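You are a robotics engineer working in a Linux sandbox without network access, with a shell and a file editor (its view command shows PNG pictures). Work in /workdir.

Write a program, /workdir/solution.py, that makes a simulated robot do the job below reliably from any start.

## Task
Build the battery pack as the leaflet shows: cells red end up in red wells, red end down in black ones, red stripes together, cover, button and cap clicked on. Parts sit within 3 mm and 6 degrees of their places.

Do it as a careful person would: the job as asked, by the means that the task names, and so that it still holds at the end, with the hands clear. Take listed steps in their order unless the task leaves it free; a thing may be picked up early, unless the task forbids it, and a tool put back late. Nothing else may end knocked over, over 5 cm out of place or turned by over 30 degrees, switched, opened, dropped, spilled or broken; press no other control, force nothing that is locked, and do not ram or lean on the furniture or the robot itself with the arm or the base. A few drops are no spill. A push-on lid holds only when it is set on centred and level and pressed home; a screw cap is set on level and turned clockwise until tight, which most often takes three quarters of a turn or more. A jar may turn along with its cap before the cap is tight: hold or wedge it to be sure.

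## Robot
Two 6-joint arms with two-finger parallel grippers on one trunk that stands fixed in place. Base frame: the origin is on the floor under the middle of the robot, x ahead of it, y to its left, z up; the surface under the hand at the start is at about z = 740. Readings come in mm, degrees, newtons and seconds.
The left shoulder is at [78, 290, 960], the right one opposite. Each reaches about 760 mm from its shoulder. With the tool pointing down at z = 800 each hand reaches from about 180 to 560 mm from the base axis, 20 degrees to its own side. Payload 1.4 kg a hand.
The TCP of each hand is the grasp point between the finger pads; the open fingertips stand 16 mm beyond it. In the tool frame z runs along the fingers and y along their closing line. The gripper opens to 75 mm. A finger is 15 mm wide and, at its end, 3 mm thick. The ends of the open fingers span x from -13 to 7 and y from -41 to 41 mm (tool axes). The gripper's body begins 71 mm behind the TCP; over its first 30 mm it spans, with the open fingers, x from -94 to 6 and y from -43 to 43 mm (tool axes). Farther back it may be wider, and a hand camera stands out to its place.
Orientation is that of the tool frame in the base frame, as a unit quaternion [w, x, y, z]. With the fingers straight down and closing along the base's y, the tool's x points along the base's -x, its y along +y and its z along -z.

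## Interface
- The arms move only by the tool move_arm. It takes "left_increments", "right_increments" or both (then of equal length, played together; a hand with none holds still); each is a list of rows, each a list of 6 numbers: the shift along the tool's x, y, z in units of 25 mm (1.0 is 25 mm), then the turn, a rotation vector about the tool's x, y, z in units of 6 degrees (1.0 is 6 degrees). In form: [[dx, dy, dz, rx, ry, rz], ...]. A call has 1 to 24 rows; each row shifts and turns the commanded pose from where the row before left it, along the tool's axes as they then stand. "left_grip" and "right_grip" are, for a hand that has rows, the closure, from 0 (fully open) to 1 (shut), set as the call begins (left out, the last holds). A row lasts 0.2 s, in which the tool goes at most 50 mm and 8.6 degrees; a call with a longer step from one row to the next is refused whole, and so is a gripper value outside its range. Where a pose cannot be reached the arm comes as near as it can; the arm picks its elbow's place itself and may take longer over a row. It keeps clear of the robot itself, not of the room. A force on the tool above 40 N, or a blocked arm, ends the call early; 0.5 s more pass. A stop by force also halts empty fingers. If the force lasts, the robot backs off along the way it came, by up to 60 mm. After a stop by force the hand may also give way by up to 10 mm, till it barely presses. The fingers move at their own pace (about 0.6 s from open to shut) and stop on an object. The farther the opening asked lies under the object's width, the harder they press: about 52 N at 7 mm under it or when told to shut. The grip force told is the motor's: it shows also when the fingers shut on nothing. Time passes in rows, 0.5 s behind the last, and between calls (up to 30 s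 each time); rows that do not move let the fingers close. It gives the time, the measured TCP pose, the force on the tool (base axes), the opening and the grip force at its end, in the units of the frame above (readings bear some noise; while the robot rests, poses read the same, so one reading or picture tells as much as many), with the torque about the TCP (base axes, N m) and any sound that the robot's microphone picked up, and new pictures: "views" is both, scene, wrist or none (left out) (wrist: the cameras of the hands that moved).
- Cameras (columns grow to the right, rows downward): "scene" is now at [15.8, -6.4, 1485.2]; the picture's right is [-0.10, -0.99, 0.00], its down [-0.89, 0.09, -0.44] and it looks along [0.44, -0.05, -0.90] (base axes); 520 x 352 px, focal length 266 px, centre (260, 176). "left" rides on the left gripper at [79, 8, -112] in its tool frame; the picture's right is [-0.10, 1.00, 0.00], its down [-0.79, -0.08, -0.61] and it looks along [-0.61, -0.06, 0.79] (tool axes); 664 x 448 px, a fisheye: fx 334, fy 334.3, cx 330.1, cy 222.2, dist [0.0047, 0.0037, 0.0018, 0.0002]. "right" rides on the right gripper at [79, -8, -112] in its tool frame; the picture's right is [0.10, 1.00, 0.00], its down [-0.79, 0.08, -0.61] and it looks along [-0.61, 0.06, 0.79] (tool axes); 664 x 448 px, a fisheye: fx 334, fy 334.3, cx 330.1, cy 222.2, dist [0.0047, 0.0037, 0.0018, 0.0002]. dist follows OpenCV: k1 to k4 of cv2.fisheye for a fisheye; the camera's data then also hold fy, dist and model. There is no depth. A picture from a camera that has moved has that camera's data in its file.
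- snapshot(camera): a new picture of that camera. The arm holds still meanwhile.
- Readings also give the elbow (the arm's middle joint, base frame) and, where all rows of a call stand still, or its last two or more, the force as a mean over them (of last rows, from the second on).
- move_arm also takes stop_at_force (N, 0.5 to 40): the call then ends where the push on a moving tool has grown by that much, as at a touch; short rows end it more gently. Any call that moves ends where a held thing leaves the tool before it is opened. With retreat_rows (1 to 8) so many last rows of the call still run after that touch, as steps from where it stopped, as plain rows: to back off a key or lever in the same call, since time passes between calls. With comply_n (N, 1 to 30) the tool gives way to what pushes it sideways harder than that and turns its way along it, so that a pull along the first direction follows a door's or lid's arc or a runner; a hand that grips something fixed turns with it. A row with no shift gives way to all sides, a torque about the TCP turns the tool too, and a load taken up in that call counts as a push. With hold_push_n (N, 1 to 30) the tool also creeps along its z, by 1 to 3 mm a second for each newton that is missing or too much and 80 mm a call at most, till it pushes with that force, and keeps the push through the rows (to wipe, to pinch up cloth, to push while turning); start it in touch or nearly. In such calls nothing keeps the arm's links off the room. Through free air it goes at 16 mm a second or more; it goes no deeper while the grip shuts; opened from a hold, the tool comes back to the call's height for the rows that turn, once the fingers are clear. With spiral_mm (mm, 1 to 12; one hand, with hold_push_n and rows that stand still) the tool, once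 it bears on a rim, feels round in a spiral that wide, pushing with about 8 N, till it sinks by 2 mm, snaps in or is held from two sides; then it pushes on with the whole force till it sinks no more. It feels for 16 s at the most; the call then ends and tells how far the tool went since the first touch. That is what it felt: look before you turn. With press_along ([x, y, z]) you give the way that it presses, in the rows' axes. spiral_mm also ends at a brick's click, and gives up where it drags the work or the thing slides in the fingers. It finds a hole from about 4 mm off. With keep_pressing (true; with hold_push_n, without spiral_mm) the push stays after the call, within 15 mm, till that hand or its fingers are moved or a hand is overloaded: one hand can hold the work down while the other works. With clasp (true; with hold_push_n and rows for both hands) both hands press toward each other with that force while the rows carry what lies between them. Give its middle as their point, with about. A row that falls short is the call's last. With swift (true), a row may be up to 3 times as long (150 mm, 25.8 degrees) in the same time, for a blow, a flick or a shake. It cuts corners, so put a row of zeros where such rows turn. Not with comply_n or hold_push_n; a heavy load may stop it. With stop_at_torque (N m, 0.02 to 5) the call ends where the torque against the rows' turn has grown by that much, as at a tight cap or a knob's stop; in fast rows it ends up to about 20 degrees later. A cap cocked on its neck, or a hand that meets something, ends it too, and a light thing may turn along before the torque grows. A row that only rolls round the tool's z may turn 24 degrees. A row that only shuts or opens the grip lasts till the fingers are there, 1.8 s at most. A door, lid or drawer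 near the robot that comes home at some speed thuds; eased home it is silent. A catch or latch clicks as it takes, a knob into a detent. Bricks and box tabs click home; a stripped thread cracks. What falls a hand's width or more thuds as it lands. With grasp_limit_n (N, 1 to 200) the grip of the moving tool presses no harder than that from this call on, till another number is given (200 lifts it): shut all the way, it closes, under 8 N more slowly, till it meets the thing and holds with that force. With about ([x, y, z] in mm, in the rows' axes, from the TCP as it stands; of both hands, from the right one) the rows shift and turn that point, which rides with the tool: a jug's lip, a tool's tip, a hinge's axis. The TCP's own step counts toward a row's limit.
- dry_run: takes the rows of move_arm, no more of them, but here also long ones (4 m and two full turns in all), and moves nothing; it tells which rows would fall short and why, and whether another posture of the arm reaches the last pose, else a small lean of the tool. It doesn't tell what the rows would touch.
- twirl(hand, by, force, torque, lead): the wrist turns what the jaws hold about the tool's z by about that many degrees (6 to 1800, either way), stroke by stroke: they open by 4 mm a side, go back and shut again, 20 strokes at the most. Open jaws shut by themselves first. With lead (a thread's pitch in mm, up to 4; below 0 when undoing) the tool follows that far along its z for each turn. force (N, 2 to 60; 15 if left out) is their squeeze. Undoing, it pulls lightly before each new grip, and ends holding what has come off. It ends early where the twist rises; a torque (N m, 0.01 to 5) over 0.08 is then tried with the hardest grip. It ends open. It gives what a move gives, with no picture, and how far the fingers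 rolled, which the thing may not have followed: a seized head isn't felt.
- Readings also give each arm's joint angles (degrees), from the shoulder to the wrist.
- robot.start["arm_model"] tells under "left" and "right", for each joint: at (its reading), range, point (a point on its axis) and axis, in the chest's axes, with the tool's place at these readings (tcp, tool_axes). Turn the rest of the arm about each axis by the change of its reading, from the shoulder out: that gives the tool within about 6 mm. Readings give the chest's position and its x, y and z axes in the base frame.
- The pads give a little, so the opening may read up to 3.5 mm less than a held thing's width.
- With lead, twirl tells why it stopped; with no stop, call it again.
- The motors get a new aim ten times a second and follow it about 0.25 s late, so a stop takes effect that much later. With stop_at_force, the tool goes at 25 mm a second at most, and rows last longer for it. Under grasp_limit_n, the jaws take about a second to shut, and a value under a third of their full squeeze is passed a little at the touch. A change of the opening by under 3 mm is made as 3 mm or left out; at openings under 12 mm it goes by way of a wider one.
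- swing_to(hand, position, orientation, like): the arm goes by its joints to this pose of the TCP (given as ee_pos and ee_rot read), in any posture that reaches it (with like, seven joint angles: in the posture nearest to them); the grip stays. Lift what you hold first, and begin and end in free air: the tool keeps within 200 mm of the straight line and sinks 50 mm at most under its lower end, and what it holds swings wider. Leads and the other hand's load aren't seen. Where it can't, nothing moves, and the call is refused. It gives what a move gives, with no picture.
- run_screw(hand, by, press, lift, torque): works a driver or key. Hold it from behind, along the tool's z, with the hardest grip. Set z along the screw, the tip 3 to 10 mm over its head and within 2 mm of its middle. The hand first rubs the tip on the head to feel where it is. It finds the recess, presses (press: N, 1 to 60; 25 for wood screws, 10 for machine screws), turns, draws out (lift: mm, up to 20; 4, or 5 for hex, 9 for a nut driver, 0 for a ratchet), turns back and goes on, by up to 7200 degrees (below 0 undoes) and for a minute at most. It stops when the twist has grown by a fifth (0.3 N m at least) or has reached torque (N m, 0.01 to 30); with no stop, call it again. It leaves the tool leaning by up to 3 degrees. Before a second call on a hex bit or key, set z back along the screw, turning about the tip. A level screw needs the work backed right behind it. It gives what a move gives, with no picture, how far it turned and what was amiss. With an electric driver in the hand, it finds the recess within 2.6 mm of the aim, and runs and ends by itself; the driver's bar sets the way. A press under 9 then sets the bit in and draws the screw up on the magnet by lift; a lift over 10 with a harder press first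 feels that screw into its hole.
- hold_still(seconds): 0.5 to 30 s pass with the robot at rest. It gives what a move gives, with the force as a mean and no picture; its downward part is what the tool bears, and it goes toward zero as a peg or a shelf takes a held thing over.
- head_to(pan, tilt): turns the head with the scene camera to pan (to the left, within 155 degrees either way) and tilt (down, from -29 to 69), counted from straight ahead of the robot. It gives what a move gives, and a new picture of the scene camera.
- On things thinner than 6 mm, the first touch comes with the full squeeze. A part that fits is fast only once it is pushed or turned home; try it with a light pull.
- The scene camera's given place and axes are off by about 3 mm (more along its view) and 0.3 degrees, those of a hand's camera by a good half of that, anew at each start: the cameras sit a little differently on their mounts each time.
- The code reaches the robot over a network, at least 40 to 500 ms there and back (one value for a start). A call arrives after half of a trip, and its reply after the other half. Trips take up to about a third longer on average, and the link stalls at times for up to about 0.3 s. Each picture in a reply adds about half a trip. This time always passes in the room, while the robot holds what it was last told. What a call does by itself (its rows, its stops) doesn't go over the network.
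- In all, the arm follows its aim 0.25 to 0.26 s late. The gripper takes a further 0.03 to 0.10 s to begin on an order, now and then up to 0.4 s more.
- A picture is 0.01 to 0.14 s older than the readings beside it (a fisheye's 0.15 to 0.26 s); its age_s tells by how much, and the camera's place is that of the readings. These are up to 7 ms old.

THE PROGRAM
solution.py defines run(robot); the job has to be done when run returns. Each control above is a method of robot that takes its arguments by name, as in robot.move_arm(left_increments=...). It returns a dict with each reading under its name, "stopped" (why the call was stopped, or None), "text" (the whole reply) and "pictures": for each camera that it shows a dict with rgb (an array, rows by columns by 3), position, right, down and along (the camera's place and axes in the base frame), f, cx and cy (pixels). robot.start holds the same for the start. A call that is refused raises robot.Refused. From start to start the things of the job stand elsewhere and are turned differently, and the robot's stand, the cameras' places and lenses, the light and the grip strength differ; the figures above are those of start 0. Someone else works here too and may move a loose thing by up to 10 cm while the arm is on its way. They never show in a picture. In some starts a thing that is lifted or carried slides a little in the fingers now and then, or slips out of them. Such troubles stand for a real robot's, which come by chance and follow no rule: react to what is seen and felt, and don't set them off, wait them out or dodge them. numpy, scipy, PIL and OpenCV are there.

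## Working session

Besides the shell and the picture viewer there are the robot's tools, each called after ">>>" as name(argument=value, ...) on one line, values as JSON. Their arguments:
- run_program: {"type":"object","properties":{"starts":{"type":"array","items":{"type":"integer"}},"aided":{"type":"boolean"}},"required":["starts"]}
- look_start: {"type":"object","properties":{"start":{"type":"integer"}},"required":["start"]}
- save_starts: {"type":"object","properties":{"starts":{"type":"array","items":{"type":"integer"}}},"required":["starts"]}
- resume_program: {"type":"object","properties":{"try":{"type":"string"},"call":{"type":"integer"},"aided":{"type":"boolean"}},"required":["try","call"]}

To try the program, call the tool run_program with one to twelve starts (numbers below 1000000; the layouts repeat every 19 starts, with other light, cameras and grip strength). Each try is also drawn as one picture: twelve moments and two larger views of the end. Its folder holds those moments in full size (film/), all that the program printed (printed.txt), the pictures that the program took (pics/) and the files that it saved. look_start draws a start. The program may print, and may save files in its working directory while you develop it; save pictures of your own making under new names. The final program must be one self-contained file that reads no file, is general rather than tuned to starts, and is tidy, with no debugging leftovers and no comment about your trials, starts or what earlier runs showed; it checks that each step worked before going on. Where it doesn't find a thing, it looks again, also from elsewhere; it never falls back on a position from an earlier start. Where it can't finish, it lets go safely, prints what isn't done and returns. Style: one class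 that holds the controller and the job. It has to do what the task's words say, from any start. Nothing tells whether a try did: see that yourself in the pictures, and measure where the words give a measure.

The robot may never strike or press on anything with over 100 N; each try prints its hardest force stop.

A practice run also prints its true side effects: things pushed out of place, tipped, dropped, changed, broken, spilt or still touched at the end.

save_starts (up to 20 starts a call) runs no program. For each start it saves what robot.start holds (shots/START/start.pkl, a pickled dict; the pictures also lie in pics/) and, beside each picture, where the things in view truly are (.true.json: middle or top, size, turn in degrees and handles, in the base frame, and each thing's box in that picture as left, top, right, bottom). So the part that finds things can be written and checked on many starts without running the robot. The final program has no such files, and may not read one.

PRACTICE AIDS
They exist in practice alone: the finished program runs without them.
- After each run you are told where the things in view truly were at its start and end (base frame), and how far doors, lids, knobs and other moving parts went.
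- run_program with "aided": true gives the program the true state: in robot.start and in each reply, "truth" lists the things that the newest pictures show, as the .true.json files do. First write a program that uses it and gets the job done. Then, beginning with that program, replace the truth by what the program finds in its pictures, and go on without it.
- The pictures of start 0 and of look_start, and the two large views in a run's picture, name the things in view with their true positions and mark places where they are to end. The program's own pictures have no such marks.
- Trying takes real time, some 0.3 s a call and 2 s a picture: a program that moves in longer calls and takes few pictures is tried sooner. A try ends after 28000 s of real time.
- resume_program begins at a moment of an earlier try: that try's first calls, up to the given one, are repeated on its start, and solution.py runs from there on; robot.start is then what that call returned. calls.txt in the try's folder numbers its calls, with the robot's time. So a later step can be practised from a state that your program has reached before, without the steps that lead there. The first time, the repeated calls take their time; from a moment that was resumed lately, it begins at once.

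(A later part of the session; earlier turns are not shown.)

>>> run_program(starts=[1,2,3,6,8,9,11,13,14,18], aided=true)

```text
start 1: the program ran to its end; ended at 2845 s after 972 calls; force stops 0; side effects: none; picture: runs/016_start1/film.png
truly, at the start (base frame, mm): cell cradle middle [189.0, 378.0, 759.0], turned 90.0 degrees; lithium cell middle [188.0, 138.0, 772.0], turned -107.0 degrees; lithium cell middle [338.0, 184.0, 784.0], turned -90.0 degrees; lithium cell middle [284.0, 234.0, 784.0], turned -90.0 degrees; lithium cell middle [338.0, 234.0, 784.0], turned -90.0 degrees; lithium cell middle [284.0, 284.0, 784.0], turned -90.0 degrees; lithium cell middle [418.0, 289.0, 784.0], turned 145.0 degrees; lithium cell middle [284.0, 334.0, 784.0], turned -90.0 degrees; lithium cell middle [338.0, 334.0, 784.0], turned -90.0 degrees; lithium cell middle [284.0, 429.0, 784.0], turned -138.0 degrees; lithium cell middle [338.0, 384.0, 784.0], turned -90.0 degrees; contact carrier middle [466.0, -209.0, 767.0], turned 18.0 degrees; narrow bus bar middle [344.0, -338.0, 759.0], turned -168.0 degrees; wide bus bar middle [331.0, -273.0, 759.0], turned -1.0 degrees; wide bus bar middle [338.0, -185.0, 759.0], turned 31.0 degrees; circuit board middle [271.0, -121.0, 770.0], turned -90.0 degrees
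truly, at the end (base frame, mm): cell cradle middle [189.0, 378.0, 759.0], turned 90.0 degrees; lithium cell middle [188.0, 138.0, 772.0], turned -107.0 degrees; lithium cell middle [338.0, 184.0, 784.0], turned -90.0 degrees; lithium cell middle [284.0, 234.0, 784.0], turned -90.0 degrees; lithium cell middle [338.0, 234.0, 784.0], turned -90.0 degrees; lithium cell middle [284.0, 284.0, 784.0], turned -90.0 degrees; lithium cell middle [418.0, 289.0, 784.0], turned 145.0 degrees; lithium cell middle [284.0, 334.0, 784.0], turned -90.0 degrees; lithium cell middle [338.0, 334.0, 784.0], turned -90.0 degrees; lithium cell middle [284.0, 429.0, 784.0], turned -138.0 degrees; lithium cell middle [338.0, 384.0, 784.0], turned -90.0 degrees; contact carrier middle [466.0, -209.0, 767.0], turned 18.0 degrees; narrow bus bar middle [344.0, -338.0, 759.0], turned -168.0 degrees; wide bus bar middle [331.0, -273.0, 759.0], turned -1.0 degrees; wide bus bar middle [338.0, -185.0, 759.0], turned 31.0 degrees; circuit board middle [271.0, -121.0, 770.0], turned -90.0 degrees
Stopped: the cradle could not be put in its place. Not in place: cradle, cell, cell, cell, cell, cell, cell, cell, cell, cell, cell, contact carrier, narrow bus bar, wide bus bar, wide bus bar, circuit board, cover, button, cap
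END with 0

start 2: the program ran to its end; ended at 897 s after 329 calls; force stops 0; side effects: none; picture: runs/016_start2/film.png
truly, at the start (base frame, mm): cell cradle middle [562.0, 344.0, 764.0], turned 127.0 degrees; lithium cell middle [434.0, 234.0, 784.0], turned -90.0 degrees; lithium cell middle [488.0, 234.0, 784.0], turned -90.0 degrees; lithium cell middle [434.0, 284.0, 784.0], turned -90.0 degrees; lithium cell middle [488.0, 284.0, 784.0], turned -90.0 degrees; lithium cell middle [434.0, 334.0, 784.0], turned -90.0 degrees; lithium cell middle [488.0, 334.0, 784.0], turned -90.0 degrees; lithium cell middle [434.0, 384.0, 784.0], turned -90.0 degrees; lithium cell middle [488.0, 384.0, 784.0], turned -90.0 degrees; lithium cell middle [366.0, 507.0, 772.0], turned 150.0 degrees; lithium cell middle [488.0, 434.0, 784.0], turned -90.0 degrees; contact carrier middle [620.0, 21.0, 767.0], turned 78.0 degrees; narrow bus bar middle [544.0, -134.0, 759.0], turned 138.0 degrees; wide bus bar middle [598.0, -77.0, 759.0], turned 65.0 degrees; wide bus bar middle [476.0, -171.0, 759.0], turned -114.0 degrees; circuit board middle [421.0, -71.0, 770.0], turned -90.0 degrees
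truly, at the end (base frame, mm): circuit board middle [536.0, 94.0, 847.0], turned -90.0 degrees; pack cover middle [536.0, 94.0, 811.0], turned -89.0 degrees; latch button middle [536.0, 52.0, 857.0], turned 91.0 degrees; terminal cap middle [536.0, 105.0, 855.0], turned -89.0 degrees
END with 19

start 3: the program ran to its end; ended at 726 s after 278 calls; force stops 0; side effects: none; picture: runs/016_start3/film.png
truly, at the start (base frame, mm): cell cradle middle [509.0, 109.0, 764.0], turned -17.0 degrees; lithium cell middle [334.0, 134.0, 784.0], turned -90.0 degrees; lithium cell middle [388.0, 134.0, 784.0], turned -90.0 degrees; lithium cell middle [334.0, 184.0, 784.0], turned -90.0 degrees; lithium cell middle [449.0, 202.0, 784.0], turned 136.0 degrees; lithium cell middle [334.0, 234.0, 784.0], turned -90.0 degrees; lithium cell middle [388.0, 234.0, 784.0], turned -90.0 degrees; lithium cell middle [334.0, 284.0, 784.0], turned -90.0 degrees; lithium cell middle [388.0, 284.0, 784.0], turned -90.0 degrees; lithium cell middle [329.0, 362.0, 784.0], turned 84.0 degrees; lithium cell middle [388.0, 334.0, 784.0], turned -90.0 degrees; contact carrier middle [515.0, -218.0, 767.0], turned -13.0 degrees; narrow bus bar middle [480.0, -137.0, 759.0], turned 127.0 degrees; wide bus bar middle [313.0, -331.0, 759.0], turned -74.0 degrees; wide bus bar middle [479.0, -396.0, 759.0], turned 20.0 degrees; circuit board middle [321.0, -171.0, 770.0], turned -90.0 degrees
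truly, at the end (base frame, mm): cell cradle middle [437.0, -5.0, 767.0], turned -90.0 degrees; lithium cell middle [448.0, 38.0, 789.0], turned -168.0 degrees; lithium cell middle [426.0, 38.0, 789.0], turned 34.0 degrees; contact carrier middle [437.0, -5.0, 828.0], turned -90.0 degrees; narrow bus bar middle [438.0, 38.0, 831.0], turned 90.0 degrees; circuit board middle [437.0, -5.0, 847.0], turned -90.0 degrees; pack cover middle [437.0, -6.0, 811.0], turned -90.0 degrees; latch button middle [436.0, -48.0, 857.0], turned -89.0 degrees; terminal cap middle [437.0, 5.0, 855.0], turned -90.0 degrees
END with 19

start 6: the program ran to its end; ended at 823 s after 299 calls; force stops 0; side effects: none; picture: runs/016_start6/film.png
truly, at the start (base frame, mm): cell cradle middle [508.0, 279.0, 764.0], turned -80.0 degrees; lithium cell middle [289.0, 197.0, 772.0], turned 110.0 degrees; lithium cell middle [438.0, 234.0, 784.0], turned -90.0 degrees; lithium cell middle [384.0, 284.0, 784.0], turned -90.0 degrees; lithium cell middle [438.0, 284.0, 784.0], turned -90.0 degrees; lithium cell middle [314.0, 316.0, 784.0], turned -94.0 degrees; lithium cell middle [438.0, 334.0, 784.0], turned -90.0 degrees; lithium cell middle [384.0, 384.0, 784.0], turned -90.0 degrees; lithium cell middle [489.0, 387.0, 784.0], turned -7.0 degrees; lithium cell middle [353.0, 506.0, 772.0], turned 48.0 degrees; lithium cell middle [438.0, 434.0, 784.0], turned -90.0 degrees; contact carrier middle [563.0, -95.0, 767.0], turned -169.0 degrees; narrow bus bar middle [493.0, -8.0, 759.0], turned 125.0 degrees; wide bus bar middle [483.0, -313.0, 756.0], turned -175.0 degrees; wide bus bar middle [467.0, -208.0, 759.0], turned -90.0 degrees; circuit board middle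 [371.0, -71.0, 770.0], turned -90.0 degrees
truly, at the end (base frame, mm): pack cover middle [486.0, 95.0, 811.0], turned -89.0 degrees; latch button middle [486.0, 53.0, 857.0], turned 91.0 degrees; terminal cap middle [486.0, 106.0, 855.0], turned 0.0 degrees; battery parts board middle [456.0, 94.0, 755.0], turned -90.0 degrees
END with 19

start 8: the program ran to its end; ended at 765 s after 287 calls; force stops 0; side effects: none; picture: runs/016_start8/film.png
truly, at the start (base frame, mm): cell cradle middle [444.0, 280.0, 764.0], turned -60.0 degrees; lithium cell middle [284.0, 184.0, 784.0], turned -90.0 degrees; lithium cell middle [338.0, 184.0, 784.0], turned -90.0 degrees; lithium cell middle [284.0, 234.0, 784.0], turned -90.0 degrees; lithium cell middle [338.0, 234.0, 784.0], turned -90.0 degrees; lithium cell middle [284.0, 284.0, 784.0], turned -90.0 degrees; lithium cell middle [338.0, 284.0, 784.0], turned -90.0 degrees; lithium cell middle [284.0, 334.0, 784.0], turned -90.0 degrees; lithium cell middle [338.0, 334.0, 784.0], turned -90.0 degrees; lithium cell middle [287.0, 483.0, 772.0], turned -123.0 degrees; lithium cell middle [338.0, 384.0, 784.0], turned -90.0 degrees; contact carrier middle [271.0, -389.0, 761.0], turned -9.0 degrees; narrow bus bar middle [438.0, -140.0, 759.0], turned -150.0 degrees; wide bus bar middle [347.0, -258.0, 759.0], turned 102.0 degrees; wide bus bar middle [256.0, -275.0, 759.0], turned -149.0 degrees; circuit board middle [271.0, -121.0, 770.0], turned -90.0 degrees
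truly, at the end (base frame, mm): cell cradle middle [386.0, 44.0, 767.0], turned -90.0 degrees; lithium cell middle [376.0, 44.0, 789.0], turned -111.0 degrees; lithium cell middle [376.0, 23.0, 789.0], turned -145.0 degrees; lithium cell middle [376.0, 87.0, 789.0], turned -148.0 degrees; lithium cell middle [375.0, 1.0, 789.0], turned -101.0 degrees; lithium cell middle [376.0, 66.0, 789.0], turned -170.0 degrees; lithium cell middle [397.0, 1.0, 789.0], turned -146.0 degrees; contact carrier middle [386.0, 44.0, 828.0], turned -90.0 degrees; wide bus bar middle [385.0, 54.0, 831.0], turned -90.0 degrees; wide bus bar middle [385.0, 13.0, 831.0], turned -90.0 degrees; circuit board middle [386.0, 44.0, 847.0], turned -90.0 degrees; pack cover middle [387.0, 44.0, 811.0], turned -90.0 degrees; latch button middle [387.0, 2.0, 857.0], turned 91.0 degrees; terminal cap middle [386.0, 55.0, 855.0], turned 1.0 degrees; teal t-shirt middle [514.0, -502.0, 784.0], its own corners (two of the hem, then the upper outer ends) [[522.0, -596.0, 743.0], [495.0, -491.0, 742.0], [642.0, -583.0, 752.0], [454.0, -571.0, 741.0]], the middle of its top edge [545.0, -392.0, 744.0], 12% lying open; battery parts board middle [356.0, 44.0, 755.0], turned -90.0 degrees
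END with 19

start 9: the program ran to its end; ended at 840 s after 311 calls; force stops 0; side effects: none; picture: runs/016_start9/film.png
truly, at the start (base frame, mm): cell cradle middle [640.0, 188.0, 764.0], turned 89.0 degrees; lithium cell middle [434.0, 84.0, 784.0], turned -90.0 degrees; lithium cell middle [488.0, 84.0, 784.0], turned -90.0 degrees; lithium cell middle [434.0, 134.0, 784.0], turned -90.0 degrees; lithium cell middle [488.0, 134.0, 784.0], turned -90.0 degrees; lithium cell middle [402.0, 179.0, 784.0], turned 72.0 degrees; lithium cell middle [532.0, 189.0, 784.0], turned -98.0 degrees; lithium cell middle [434.0, 234.0, 784.0], turned -90.0 degrees; lithium cell middle [488.0, 234.0, 784.0], turned -90.0 degrees; lithium cell middle [436.0, 373.0, 772.0], turned 127.0 degrees; lithium cell middle [488.0, 284.0, 784.0], turned -90.0 degrees; contact carrier middle [611.0, -245.0, 767.0], turned -146.0 degrees; narrow bus bar middle [499.0, -298.0, 759.0], turned 118.0 degrees; wide bus bar middle [516.0, -222.0, 759.0], turned -93.0 degrees; wide bus bar middle [504.0, -383.0, 759.0], turned 113.0 degrees; circuit board middle [421.0, -221.0, 770.0], turned -90.0 degrees
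truly, at the end (base frame, mm): cell cradle middle [537.0, -57.0, 767.0], turned 90.0 degrees; lithium cell middle [547.0, -100.0, 789.0], turned -108.0 degrees; lithium cell middle [548.0, -78.0, 789.0], turned -52.0 degrees; lithium cell middle [548.0, -35.0, 789.0], turned -71.0 degrees; lithium cell middle [526.0, -100.0, 789.0], turned -123.0 degrees; lithium cell middle [548.0, -57.0, 789.0], turned 98.0 degrees; lithium cell middle [526.0, -57.0, 789.0], turned -136.0 degrees; lithium cell middle [526.0, -78.0, 789.0], turned -129.0 degrees; lithium cell middle [526.0, -14.0, 789.0], turned -102.0 degrees; lithium cell middle [548.0, -14.0, 789.0], turned 50.0 degrees; lithium cell middle [526.0, -35.0, 789.0], turned -139.0 degrees; contact carrier middle [537.0, -57.0, 828.0], turned -91.0 degrees; narrow bus bar middle [538.0, -13.0, 831.0], turned 89.0 degrees; wide bus bar middle [538.0, -46.0, 831.0], turned -91.0 degrees; wide bus bar middle [537.0, -89.0, 831.0], turned -90.0 degrees; circuit board middle [536.0, -57.0, 847.0], turned -91.0 degrees
END with 19

start 11: the program ran to its end; ended at 604 s after 213 calls; force stops 0; side effects: none; picture: runs/016_start11/film.png
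truly, at the start (base frame, mm): cell cradle middle [508.0, 112.0, 764.0], turned -89.0 degrees; lithium cell middle [257.0, 44.0, 749.0], turned 87.0 degrees; lithium cell middle [438.0, 84.0, 784.0], turned -90.0 degrees; lithium cell middle [384.0, 134.0, 784.0], turned -90.0 degrees; lithium cell middle [438.0, 134.0, 784.0], turned -90.0 degrees; lithium cell middle [384.0, 184.0, 784.0], turned -90.0 degrees; lithium cell middle [438.0, 184.0, 784.0], turned -90.0 degrees; lithium cell middle [384.0, 234.0, 784.0], turned -90.0 degrees; lithium cell middle [496.0, 248.0, 784.0], turned -132.0 degrees; lithium cell middle [412.0, 329.0, 784.0], turned 100.0 degrees; lithium cell middle [438.0, 284.0, 784.0], turned -90.0 degrees; contact carrier middle [580.0, -155.0, 767.0], turned -113.0 degrees; narrow bus bar middle [441.0, -250.0, 759.0], turned 15.0 degrees; wide bus bar middle [357.0, -459.0, 758.0], turned 147.0 degrees; wide bus bar middle [475.0, -157.0, 759.0], turned 78.0 degrees; circuit board middle [371.0, -221.0, 770.0], turned -90.0 degrees
truly, at the end (base frame, mm): cell cradle middle [485.0, -55.0, 767.0], turned -90.0 degrees; lithium cell middle [474.0, -12.0, 789.0], turned -102.0 degrees; lithium cell middle [495.0, -77.0, 789.0], turned -56.0 degrees; lithium cell middle [496.0, -34.0, 789.0], turned -161.0 degrees; lithium cell middle [474.0, -98.0, 789.0], turned -124.0 degrees; lithium cell middle [496.0, -98.0, 789.0], turned -113.0 degrees; lithium cell middle [496.0, -12.0, 789.0], turned -169.0 degrees; lithium cell middle [474.0, -77.0, 789.0], turned -126.0 degrees; lithium cell middle [496.0, -55.0, 789.0], turned 165.0 degrees; lithium cell middle [474.0, -55.0, 789.0], turned 51.0 degrees; lithium cell middle [474.0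, -34.0, 789.0], turned -140.0 degrees; contact carrier middle [485.0, -55.0, 828.0], turned -89.0 degrees; narrow bus bar middle [486.0, -12.0, 832.0], turned 90.0 degrees; wide bus bar middle [357.0, -461.0, 757.0], turned 147.0 degrees; wide bus bar middle [475.0, -157.0, 759.0], turned 78.0 degrees; circuit board middle [371.0, -221.0, 770.0], turned -90.0 degrees
Stopped: the narrow bus bar could not be put in its place. Not in place: narrow bus bar, wide bus bar, wide bus bar, circuit board, cover, button, cap
END with 12

start 13: the program ran to its end; ended at 726 s after 283 calls; force stops 0; side effects: none; picture: runs/016_start13/film.png
truly, at the start (base frame, mm): cell cradle middle [276.0, 100.0, 764.0], turned 52.0 degrees; lithium cell middle [334.0, 184.0, 784.0], turned -90.0 degrees; lithium cell middle [388.0, 184.0, 784.0], turned -90.0 degrees; lithium cell middle [334.0, 234.0, 784.0], turned -90.0 degrees; lithium cell middle [451.0, 228.0, 784.0], turned -19.0 degrees; lithium cell middle [334.0, 284.0, 784.0], turned -90.0 degrees; lithium cell middle [388.0, 284.0, 784.0], turned -90.0 degrees; lithium cell middle [334.0, 334.0, 784.0], turned -90.0 degrees; lithium cell middle [478.0, 340.0, 784.0], turned -172.0 degrees; lithium cell middle [358.0, 458.0, 772.0], turned -15.0 degrees; lithium cell middle [388.0, 384.0, 784.0], turned -90.0 degrees; contact carrier middle [501.0, -134.0, 767.0], turned -179.0 degrees; narrow bus bar middle [425.0, -84.0, 759.0], turned -74.0 degrees; wide bus bar middle [305.0, -280.0, 759.0], turned 132.0 degrees; wide bus bar middle [416.0, -347.0, 759.0], turned -144.0 degrees; circuit board middle [321.0, -121.0, 770.0], turned -90.0 degrees
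truly, at the end (base frame, mm): circuit board middle [435.0, 44.0, 847.0], turned -90.0 degrees; pack cover middle [436.0, 44.0, 811.0], turned -90.0 degrees; latch button middle [436.0, 2.0, 857.0], turned -90.0 degrees; terminal cap middle [436.0, 55.0, 855.0], turned 89.0 degrees; battery parts board middle [406.0, 44.0, 755.0], turned -90.0 degrees; teal t-shirt middle [564.0, -502.0, 784.0], its own corners (two of the hem, then the upper outer ends) [[572.0, -596.0, 743.0], [545.0, -491.0, 742.0], [692.0, -582.0, 752.0], [504.0, -571.0, 741.0]], the middle of its top edge [595.0, -392.0, 744.0], 12% lying open
END with 19

start 14: the program ran to its end; ended at 826 s after 319 calls; force stops 0; side effects: none; picture: runs/016_start14/film.png
truly, at the start (base frame, mm): cell cradle middle [629.0, 252.0, 764.0], turned -104.0 degrees; lithium cell middle [334.0, 237.0, 772.0], turned -11.0 degrees; lithium cell middle [488.0, 284.0, 784.0], turned -90.0 degrees; lithium cell middle [434.0, 334.0, 784.0], turned -90.0 degrees; lithium cell middle [488.0, 334.0, 784.0], turned -90.0 degrees; lithium cell middle [434.0, 384.0, 784.0], turned -90.0 degrees; lithium cell middle [537.0, 392.0, 784.0], turned 167.0 degrees; lithium cell middle [434.0, 434.0, 784.0], turned -90.0 degrees; lithium cell middle [488.0, 434.0, 784.0], turned -90.0 degrees; lithium cell middle [376.0, 478.0, 784.0], turned 24.0 degrees; lithium cell middle [488.0, 484.0, 784.0], turned -90.0 degrees; contact carrier middle [601.0, -21.0, 767.0], turned -90.0 degrees; narrow bus bar middle [504.0, -26.0, 759.0], turned -19.0 degrees; wide bus bar middle [531.0, -210.0, 759.0], turned -16.0 degrees; wide bus bar middle [490.0, -84.0, 759.0], turned 153.0 degrees; circuit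 board middle [421.0, -21.0, 770.0], turned -90.0 degrees
truly, at the end (base frame, mm): pack cover middle [536.0, 144.0, 811.0], turned -90.0 degrees; latch button middle [536.0, 102.0, 857.0], turned 90.0 degrees; terminal cap middle [536.0, 155.0, 855.0], turned 179.0 degrees; battery parts board middle [506.0, 144.0, 755.0], turned -90.0 degrees
END with 19

start 18: the program ran to its end; ended at 912 s after 297 calls; force stops 0; side effects: none; picture: runs/016_start18/film.png
truly, at the start (base frame, mm): cell cradle middle [517.0, 361.0, 764.0], turned 8.0 degrees; lithium cell middle [334.0, 284.0, 784.0], turned -90.0 degrees; lithium cell middle [388.0, 284.0, 784.0], turned -90.0 degrees; lithium cell middle [334.0, 334.0, 784.0], turned -90.0 degrees; lithium cell middle [388.0, 334.0, 784.0], turned -90.0 degrees; lithium cell middle [267.0, 362.0, 784.0], turned -125.0 degrees; lithium cell middle [388.0, 384.0, 784.0], turned -90.0 degrees; lithium cell middle [334.0, 434.0, 784.0], turned -90.0 degrees; lithium cell middle [388.0, 434.0, 784.0], turned -90.0 degrees; lithium cell middle [320.0, 598.0, 749.0], turned 0.0 degrees; lithium cell middle [388.0, 484.0, 784.0], turned -90.0 degrees; contact carrier middle [472.0, -21.0, 767.0], turned -54.0 degrees; narrow bus bar middle [378.0, -74.0, 759.0], turned 170.0 degrees; wide bus bar middle [406.0, -157.0, 759.0], turned -40.0 degrees; wide bus bar middle [355.0, -284.0, 747.0], turned -97.0 degrees; circuit board middle [321.0, -21.0, 770.0], turned -90.0 degrees
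truly, at the end (base frame, mm): circuit board middle [435.0, 143.0, 847.0], turned -90.0 degrees; pack cover middle [436.0, 144.0, 811.0], turned -90.0 degrees; latch button middle [403.0, -284.0, 748.0], turned 47.0 degrees; terminal cap middle [288.0, -271.0, 754.0], turned 156.0 degrees; battery parts board middle [406.0, 144.0, 755.0], turned -90.0 degrees; pack bottom shell middle [436.0, 144.0, 759.0], turned -90.0 degrees; teal t-shirt middle [564.0, -402.0, 784.0], its own corners (two of the hem, then the upper outer ends) [[572.0, -496.0, 743.0], [545.0, -391.0, 742.0], [692.0, -482.0, 752.0], [504.0, -471.0, 741.0]], the middle of its top edge [595.0, -292.0, 744.0], 12% lying open
Stopped: the button could not be put in its place. Not in place: button, cap
END with 17
```

```bash
cd /workdir; ls; wc -l src/*.py; ls runs | tail -20
```

```text
004_start12_V.pkl
004_start12_W.pkl
004_start5_V.pkl
004_start5_W.pkl
W.pkl
__pycache__
ba.py
body.py
body2.py
body3.py
build.sh
cal.py
cal2.py
crop.py
dev
dims.json
dims.py
em.py
explib.py
fing.py
ft.py
fv.py
gv.py
jl.py
joint.py
kin.py
leaf.py
lg.sh
lib.py
m.py
meas.py
par.sh
pd.py
pics
pt.py
rect.py
runs
rv.py
shots
solution.py
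src
src_v1
st.py
start0
t.py
t1.py
t2.py
t3.py
t4.py
top.py
top2.py
tri.py
truth.py
v
    97 src/a_geom.py
   125 src/b_solid.py
    82 src/c_parts.py
   205 src/d_vision.py
   108 src/e_arm.py
   253 src/f_find.py
   141 src/g_paths.py
   283 src/h_plan.py
   305 src/k_robot.py
   247 src/l_job.py
  1846 total
012_start0
013_start0
014_start0
014_start1
014_start10
014_start4
015_start0
015_start2
015_start3
015_start5
016_start1
016_start11
016_start13
016_start14
016_start18
016_start2
016_start3
016_start6
016_start8
016_start9
```

```bash
cd /workdir; cat src/l_job.py
```

```text
    # ------------------------------------------------------------ taking and setting down

    def take(self, part, move):
        """Grasps a loose part and lifts it."""
        hand, grasp, part.pose = move.hand, move.grasp, move.taken
        met, _ = stages(grasp, part.pose, move.skew)
        self.attempt, self.focus = (hand, met), part.pose[:3, 3]
        view = self.go_to(hand, met @ shift(z=-BACK_OFF), grasp.opening)
        for back, cov in ((20, spread(1.5, 1.5, 0.5, 0.7, 0.7, 2)), (0, spread(0.7, 0.7, 0.3, 0.3, 0.3, 1))):
            gone = [part] * (not self.refit(part, [view], cov)) + self.gone([view])
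            if gone:
                self.loose = [t for t in self.loose if t not in gone]
                self.attempt, self.focus = self.attempt if part in gone else None, gone[0].pose[:3, 3]
                raise Setback(f"the {gone[0].model.name} is not where it was")
            met, shut = stages(grasp, part.pose, move.skew)
            self.glide(hand, met @ shift(z=-back), step=6 + back / 4, look=back > 0)
            view = self.look(hand) if back else None
        miss = twist_between(np.eye(4), inv(met) @ self.tool(hand))
        if length(miss[:3]) < 6:
            self.set_jaws(hand, 0)
        if not -4.5 < self.opening(hand) - grasp.width < 2.5:
            self.set_jaws(hand, grasp.opening)
            self.glide(hand, met @ shift(z=-BACK_OFF), step=12)
            raise Setback(f"the jaws missed the {part.model.name}")
        miss = moved(np.eye(4), miss * (1, 0, 1, 0, 1, 0))
        in_tool = inv(grasp.held @ miss)
        self.loose.remove(part)
        self.arms[hand].held = Record(model=part.model, grasp=grasp, gripped=in_tool, in_tool=in_tool)
        self.glide(hand, shut @ miss, shift(z=move.lift) @ shut @ miss, look=True)
        self.look(hand)

    def let_go(self, hand, opening):
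        """Eases off and opens the jaws."""
        self.arms[hand].held = None
        self.push(hand, np.zeros((1, 3)))
        self.set_jaws(hand, opening)

    def set_down(self, hand, left):
        """Sets the held part down on the board at a given pose."""
        held = self.arms[hand].held
        met, shut = stages(held.grasp, left)
        rest = shut @ inv(held.grasp.held)
        self.attempt, self.focus = (hand, met), left[:3, 3]
        self.go_to(hand, shift(z=22) @ rest @ inv(held.in_tool))
        self.glide(hand, shift(z=-2.5) @ rest @ inv(held.in_tool), step=5)
        self.let_go(hand, held.grasp.opening)
        met = self.tool(hand) @ inv(shut) @ met
        self.glide(hand, met, met @ shift(z=-BACK_OFF), step=10, look=True)
        part = thing(held.model, left)
        self.loose.append(part)
        if not self.refit(part, [self.look(hand)], spread(3, 3, 0.5, 1, 1, 4)):
            self.loose.remove(part)
            raise Setback(f"the {part.model.name} did not stay as it was set down")

    def put_aside(self, hand):
        """Sets the held part down wherever there is room."""
        held = self.arms[hand].held
        spots = free_spots(self.bench.pose, self.obstacles(), np.hypot(*held.model.high[:2]))
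        places, costs = resting_places(held.model, spots)
        tools = np.array([stages(held.grasp, place)[0] for place in places])
        costs = costs + barred_cost(hand, tools, self.barred)
        costs += posture_cost(hand, self.arms[hand].calibration, tools, held.grasp.opening, np.full(len(tools), LIFT))
        for k in np.argsort(costs)[:np.isfinite(costs).sum()]:
            if np.isfinite(crowding_cost(tools[k, None], held.grasp.opening, self.obstacles(), 1.5)):
                return self.set_down(hand, places[k])
        raise Stuck(f"there is no room to set the {held.model.name} down")

    # ------------------------------------------------------------ putting parts into the pack

    def place_of(self, seat, view=None):
        """Where a seat is now; with a view, after a new measurement of what it sits on."""
        base = next(t for t in self.pack if t.model is seat.base)
        if view and self.refit(base, [view], spread(0.7, 0.7, 0.2, 0.1, 0.1, 0.5)):
            frame = base.pose @ inv(base.seat.place @ base.way_round)
            frame = shift(*frame[:2, 3], self.bench.pose[2, 3]) @ turn("z", heading(frame[:3, 0]))
            for t in self.pack:
                t.pose = frame @ t.seat.place @ t.way_round
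        return self.pack[0].pose @ seat.place

    def height_over(self, hand, seat):
        """How far the held part's middle is above where it belongs."""
        carried = self.tool(hand) @ self.arms[hand].held.in_tool
        return (apply(carried, seat.part.middle) - apply(self.place_of(seat), seat.part.middle))[2]

    def lower(self, hand, seat, aim):
        """Lowers the held part toward its seat in short stretches, as far as it goes. Tells whether it is down."""
        height = self.height_over(hand, seat)
        while True:
            goal = max(height - 16, seat.drop - 3)
            self.glide(hand, aim(height - 2), aim(goal), step=3, look=True)
            self.look(hand)
            height = self.height_over(hand, seat)
            if height > goal + 7 or goal <= seat.drop - 3:
                return height < seat.drop + min(0.55 * seat.rise, 3.5)

    def work_in(self, hand, seat, way_round):
        """Brings the held part down into its seat. Where it lands on the rim, it feels round, then aims anew."""
        held, offset = self.arms[hand].held, OFFSETS[0]

        def aim(height, aside=0.0):
            return pose(offset + height * UP + aside * self.pack[0].pose[:3, 0]) @ self.place_of(seat) @ way_round @ inv(held.in_tool)

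        self.attempt = hand, aim(seat.drop)
        self.place_of(seat, self.go_to(hand, aim(seat.rise + HOVER, seat.aside)))
        for offset in OFFSETS:
            self.glide(hand, aim(seat.rise + 5, seat.aside), step=4, look=True)
            self.place_of(seat, self.look(hand))
            if self.lower(hand, seat, aim):
                return
            height = self.height_over(hand, seat)
            self.push(hand, SPIRAL - 3 * UP, aim(height))
            if self.height_over(hand, seat) < min(height, seat.rise) - 1 and self.lower(hand, seat, aim):
                return
            self.glide(hand, aim(seat.rise + 10), step=8)
        raise Setback(f"the {seat.part.name} does not go in")

    def press_home(self, hand):
        """Bears down, harder each time, until the part clicks."""
        for most in (15, 24, 30):
            if not self.clicked:
                self.push(hand, -np.outer([*np.linspace(4, most, 5), most, most, most, most / 2, 2], UP))

    def press_on(self, part):
        """Presses a part home with shut fingertips."""
        yaw, lean = (a.ravel() for a in np.meshgrid(np.arange(0, 360, 30), (0, 15, 30, 45)))
        tools = part.pose @ pose(part.seat.press) @ turn("z", yaw) @ turn("y", -lean) @ POINTING_DOWN @ shift(3) @ FRONT_CORNER
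        costs = np.array([posture_cost(hand, self.arms[hand].calibration, tools, 0, np.full(len(tools), LIFT))
                          + barred_cost(hand, tools, self.barred) + (lean / 20) ** 2 for hand in HANDS])
        h, k = np.unravel_index(costs.argmin(), costs.shape)
        hand, tool = self.attempt = HANDS[h], tools[k]
        self.go_to(hand, shift(z=LIFT) @ tool, 0)
        self.glide(hand, shift(z=-1) @ tool, step=4)
        self.press_home(hand)
        self.glide(hand, shift(z=BACK_OFF) @ tool, step=10)

    def sits(self, part, view):
        """Whether a part is seen in its place. In doubt, a picture from elsewhere decides."""
        views, middle = [view], pose(part.model.middle)
        for slack, doubt in ((0.8, 1), (1, 2.5)):
            self.place_of(part.seat, view)
            shown = self.refit(part, views, spread(1, 1, 2, 1.5, 1.5, 1.5) * doubt ** 2)
            error = twist_between(self.place_of(part.seat) @ part.way_round @ middle, part.pose @ middle)
            if shown and max(length(error[:2]) / 2.5, abs(error[2]) / 2.5, length(error[3:5 + (part.model is not CELL)]) / 4.5) < slack:
                return True
            if slack < 1:
                view = self.look_at(apply(part.pose, part.model.middle), 220, unlike=views) or view
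                views.append(view)
        if not shown:
            self.loose.remove(part)
        return False

    def insert(self, seat, move):
        """Works the held part into its seat, lets go, and checks that it sits or has clicked on."""
        hand, held = move.hand, self.arms[move.hand].held
        way_round = inv(shift(z=seat.drop) @ self.place_of(seat)) @ move.left
        self.focus, self.clicked = move.left[:3, 3], False
        self.work_in(hand, seat, way_round)
        if seat.press and length(apply(inv(held.in_tool), PADS)[:2]) < 15:
            self.press_home(hand)
        self.let_go(hand, held.grasp.width + 8)
        self.glide(hand, self.tool(hand) @ shift(z=-BACK_OFF), step=10, look=True)
        part = thing(seat.part, self.place_of(seat) @ way_round, seat=seat, way_round=way_round)
        self.loose.append(part)
        view = self.look(hand)
        if not (seat.press and self.clicked or self.sits(part, view)):
            raise Setback(f"the {seat.part.name} does not sit in its place")
        if seat.press and not self.clicked:
            self.press_on(part)
        if seat.press and not self.clicked:
            raise Setback(f"the {seat.part.name} did not click")
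        part.pose = self.place_of(seat) @ way_round
        self.loose.remove(part)
        self.pack.append(part)

    # ------------------------------------------------------------ the job

    def plan(self, seat):
        """The part that is easiest to bring to a seat, with its moves. One that lies loose on the pack comes first."""
        goal = Record(pose=shift(z=seat.drop) @ self.place_of(seat), rise=seat.rise - seat.drop)
        parts = [t for t in self.loose if t.model is seat.part]
        on_pack = [t for t in parts if (abs(apply(inv(self.pack[0].pose) @ t.pose, t.model.middle)) < TRAY.high + (5, 5, 200)).all()]
        alike = [t for t in parts if t.pose[2, 2] * goal.pose[2, 2] > 0.5]
        calibrations = {hand: arm.calibration for hand, arm in self.arms.items()}
        for some in (on_pack, alike, parts):
            plans = [(part, plan_moves(part, max(LIFT, seat.rise + 8 if part in on_pack else 0), goal, self.obstacles(part),
                                       self.bench.pose, calibrations, self.barred)) for part in some]
            if any(moves for _, moves in plans):
                return min(((part, moves[0]) for part, moves in plans if moves), key=lambda plan: plan[1].cost)
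        raise Setback(f"no {seat.part.name} can be taken")

    def recover(self):
        """Empties the hands and finds what is missing."""
        for hand, arm in self.arms.items():
            if arm.held:
                self.put_aside(hand)
        self.search_near(self.focus)
        if self.missing():
            self.search_everywhere()

    def install(self, seat):
        """Brings a part to its seat, and tries in other ways after each setback."""
        troubled = False
        for _ in range(12):
            try:
                self.attempt = None
                if troubled:
                    self.recover()
                part, move = self.plan(seat)
                troubled = False
                self.take(part, move)
                if move.seats:
                    return self.insert(seat, move)
                self.set_down(move.hand, move.left)
            except Setback:
                troubled = True
                self.barred += [self.attempt] if self.attempt else []
        raise Stuck(f"the {seat.part.name} could not be put in its place")

    def withdraw(self):
        """Sets down whatever is held, and takes both arms aside."""
        for hand, arm in self.arms.items():
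            for _ in range(3):
                try:
                    if arm.held:
                        self.put_aside(hand)
                except (Setback, Stuck):
                    self.barred += [self.attempt] if self.attempt else []
            if arm.held:
                self.let_go(hand, arm.held.grasp.opening)
        for hand, arm in self.arms.items():
            if not arm.parked:
                self.park(hand)

    def build(self):
        try:
            self.find_furniture()
            self.search_everywhere()
            for seat in SEATS:
                self.install(seat)
        except Stuck as stuck:
            print(f"Stopped: {stuck}. Not in place:", ", ".join(seat.part.name for seat in SEATS[len(self.pack[1:]):]))
        finally:
            self.withdraw()


def run(robot):
    PackBuilder(robot).build()
```

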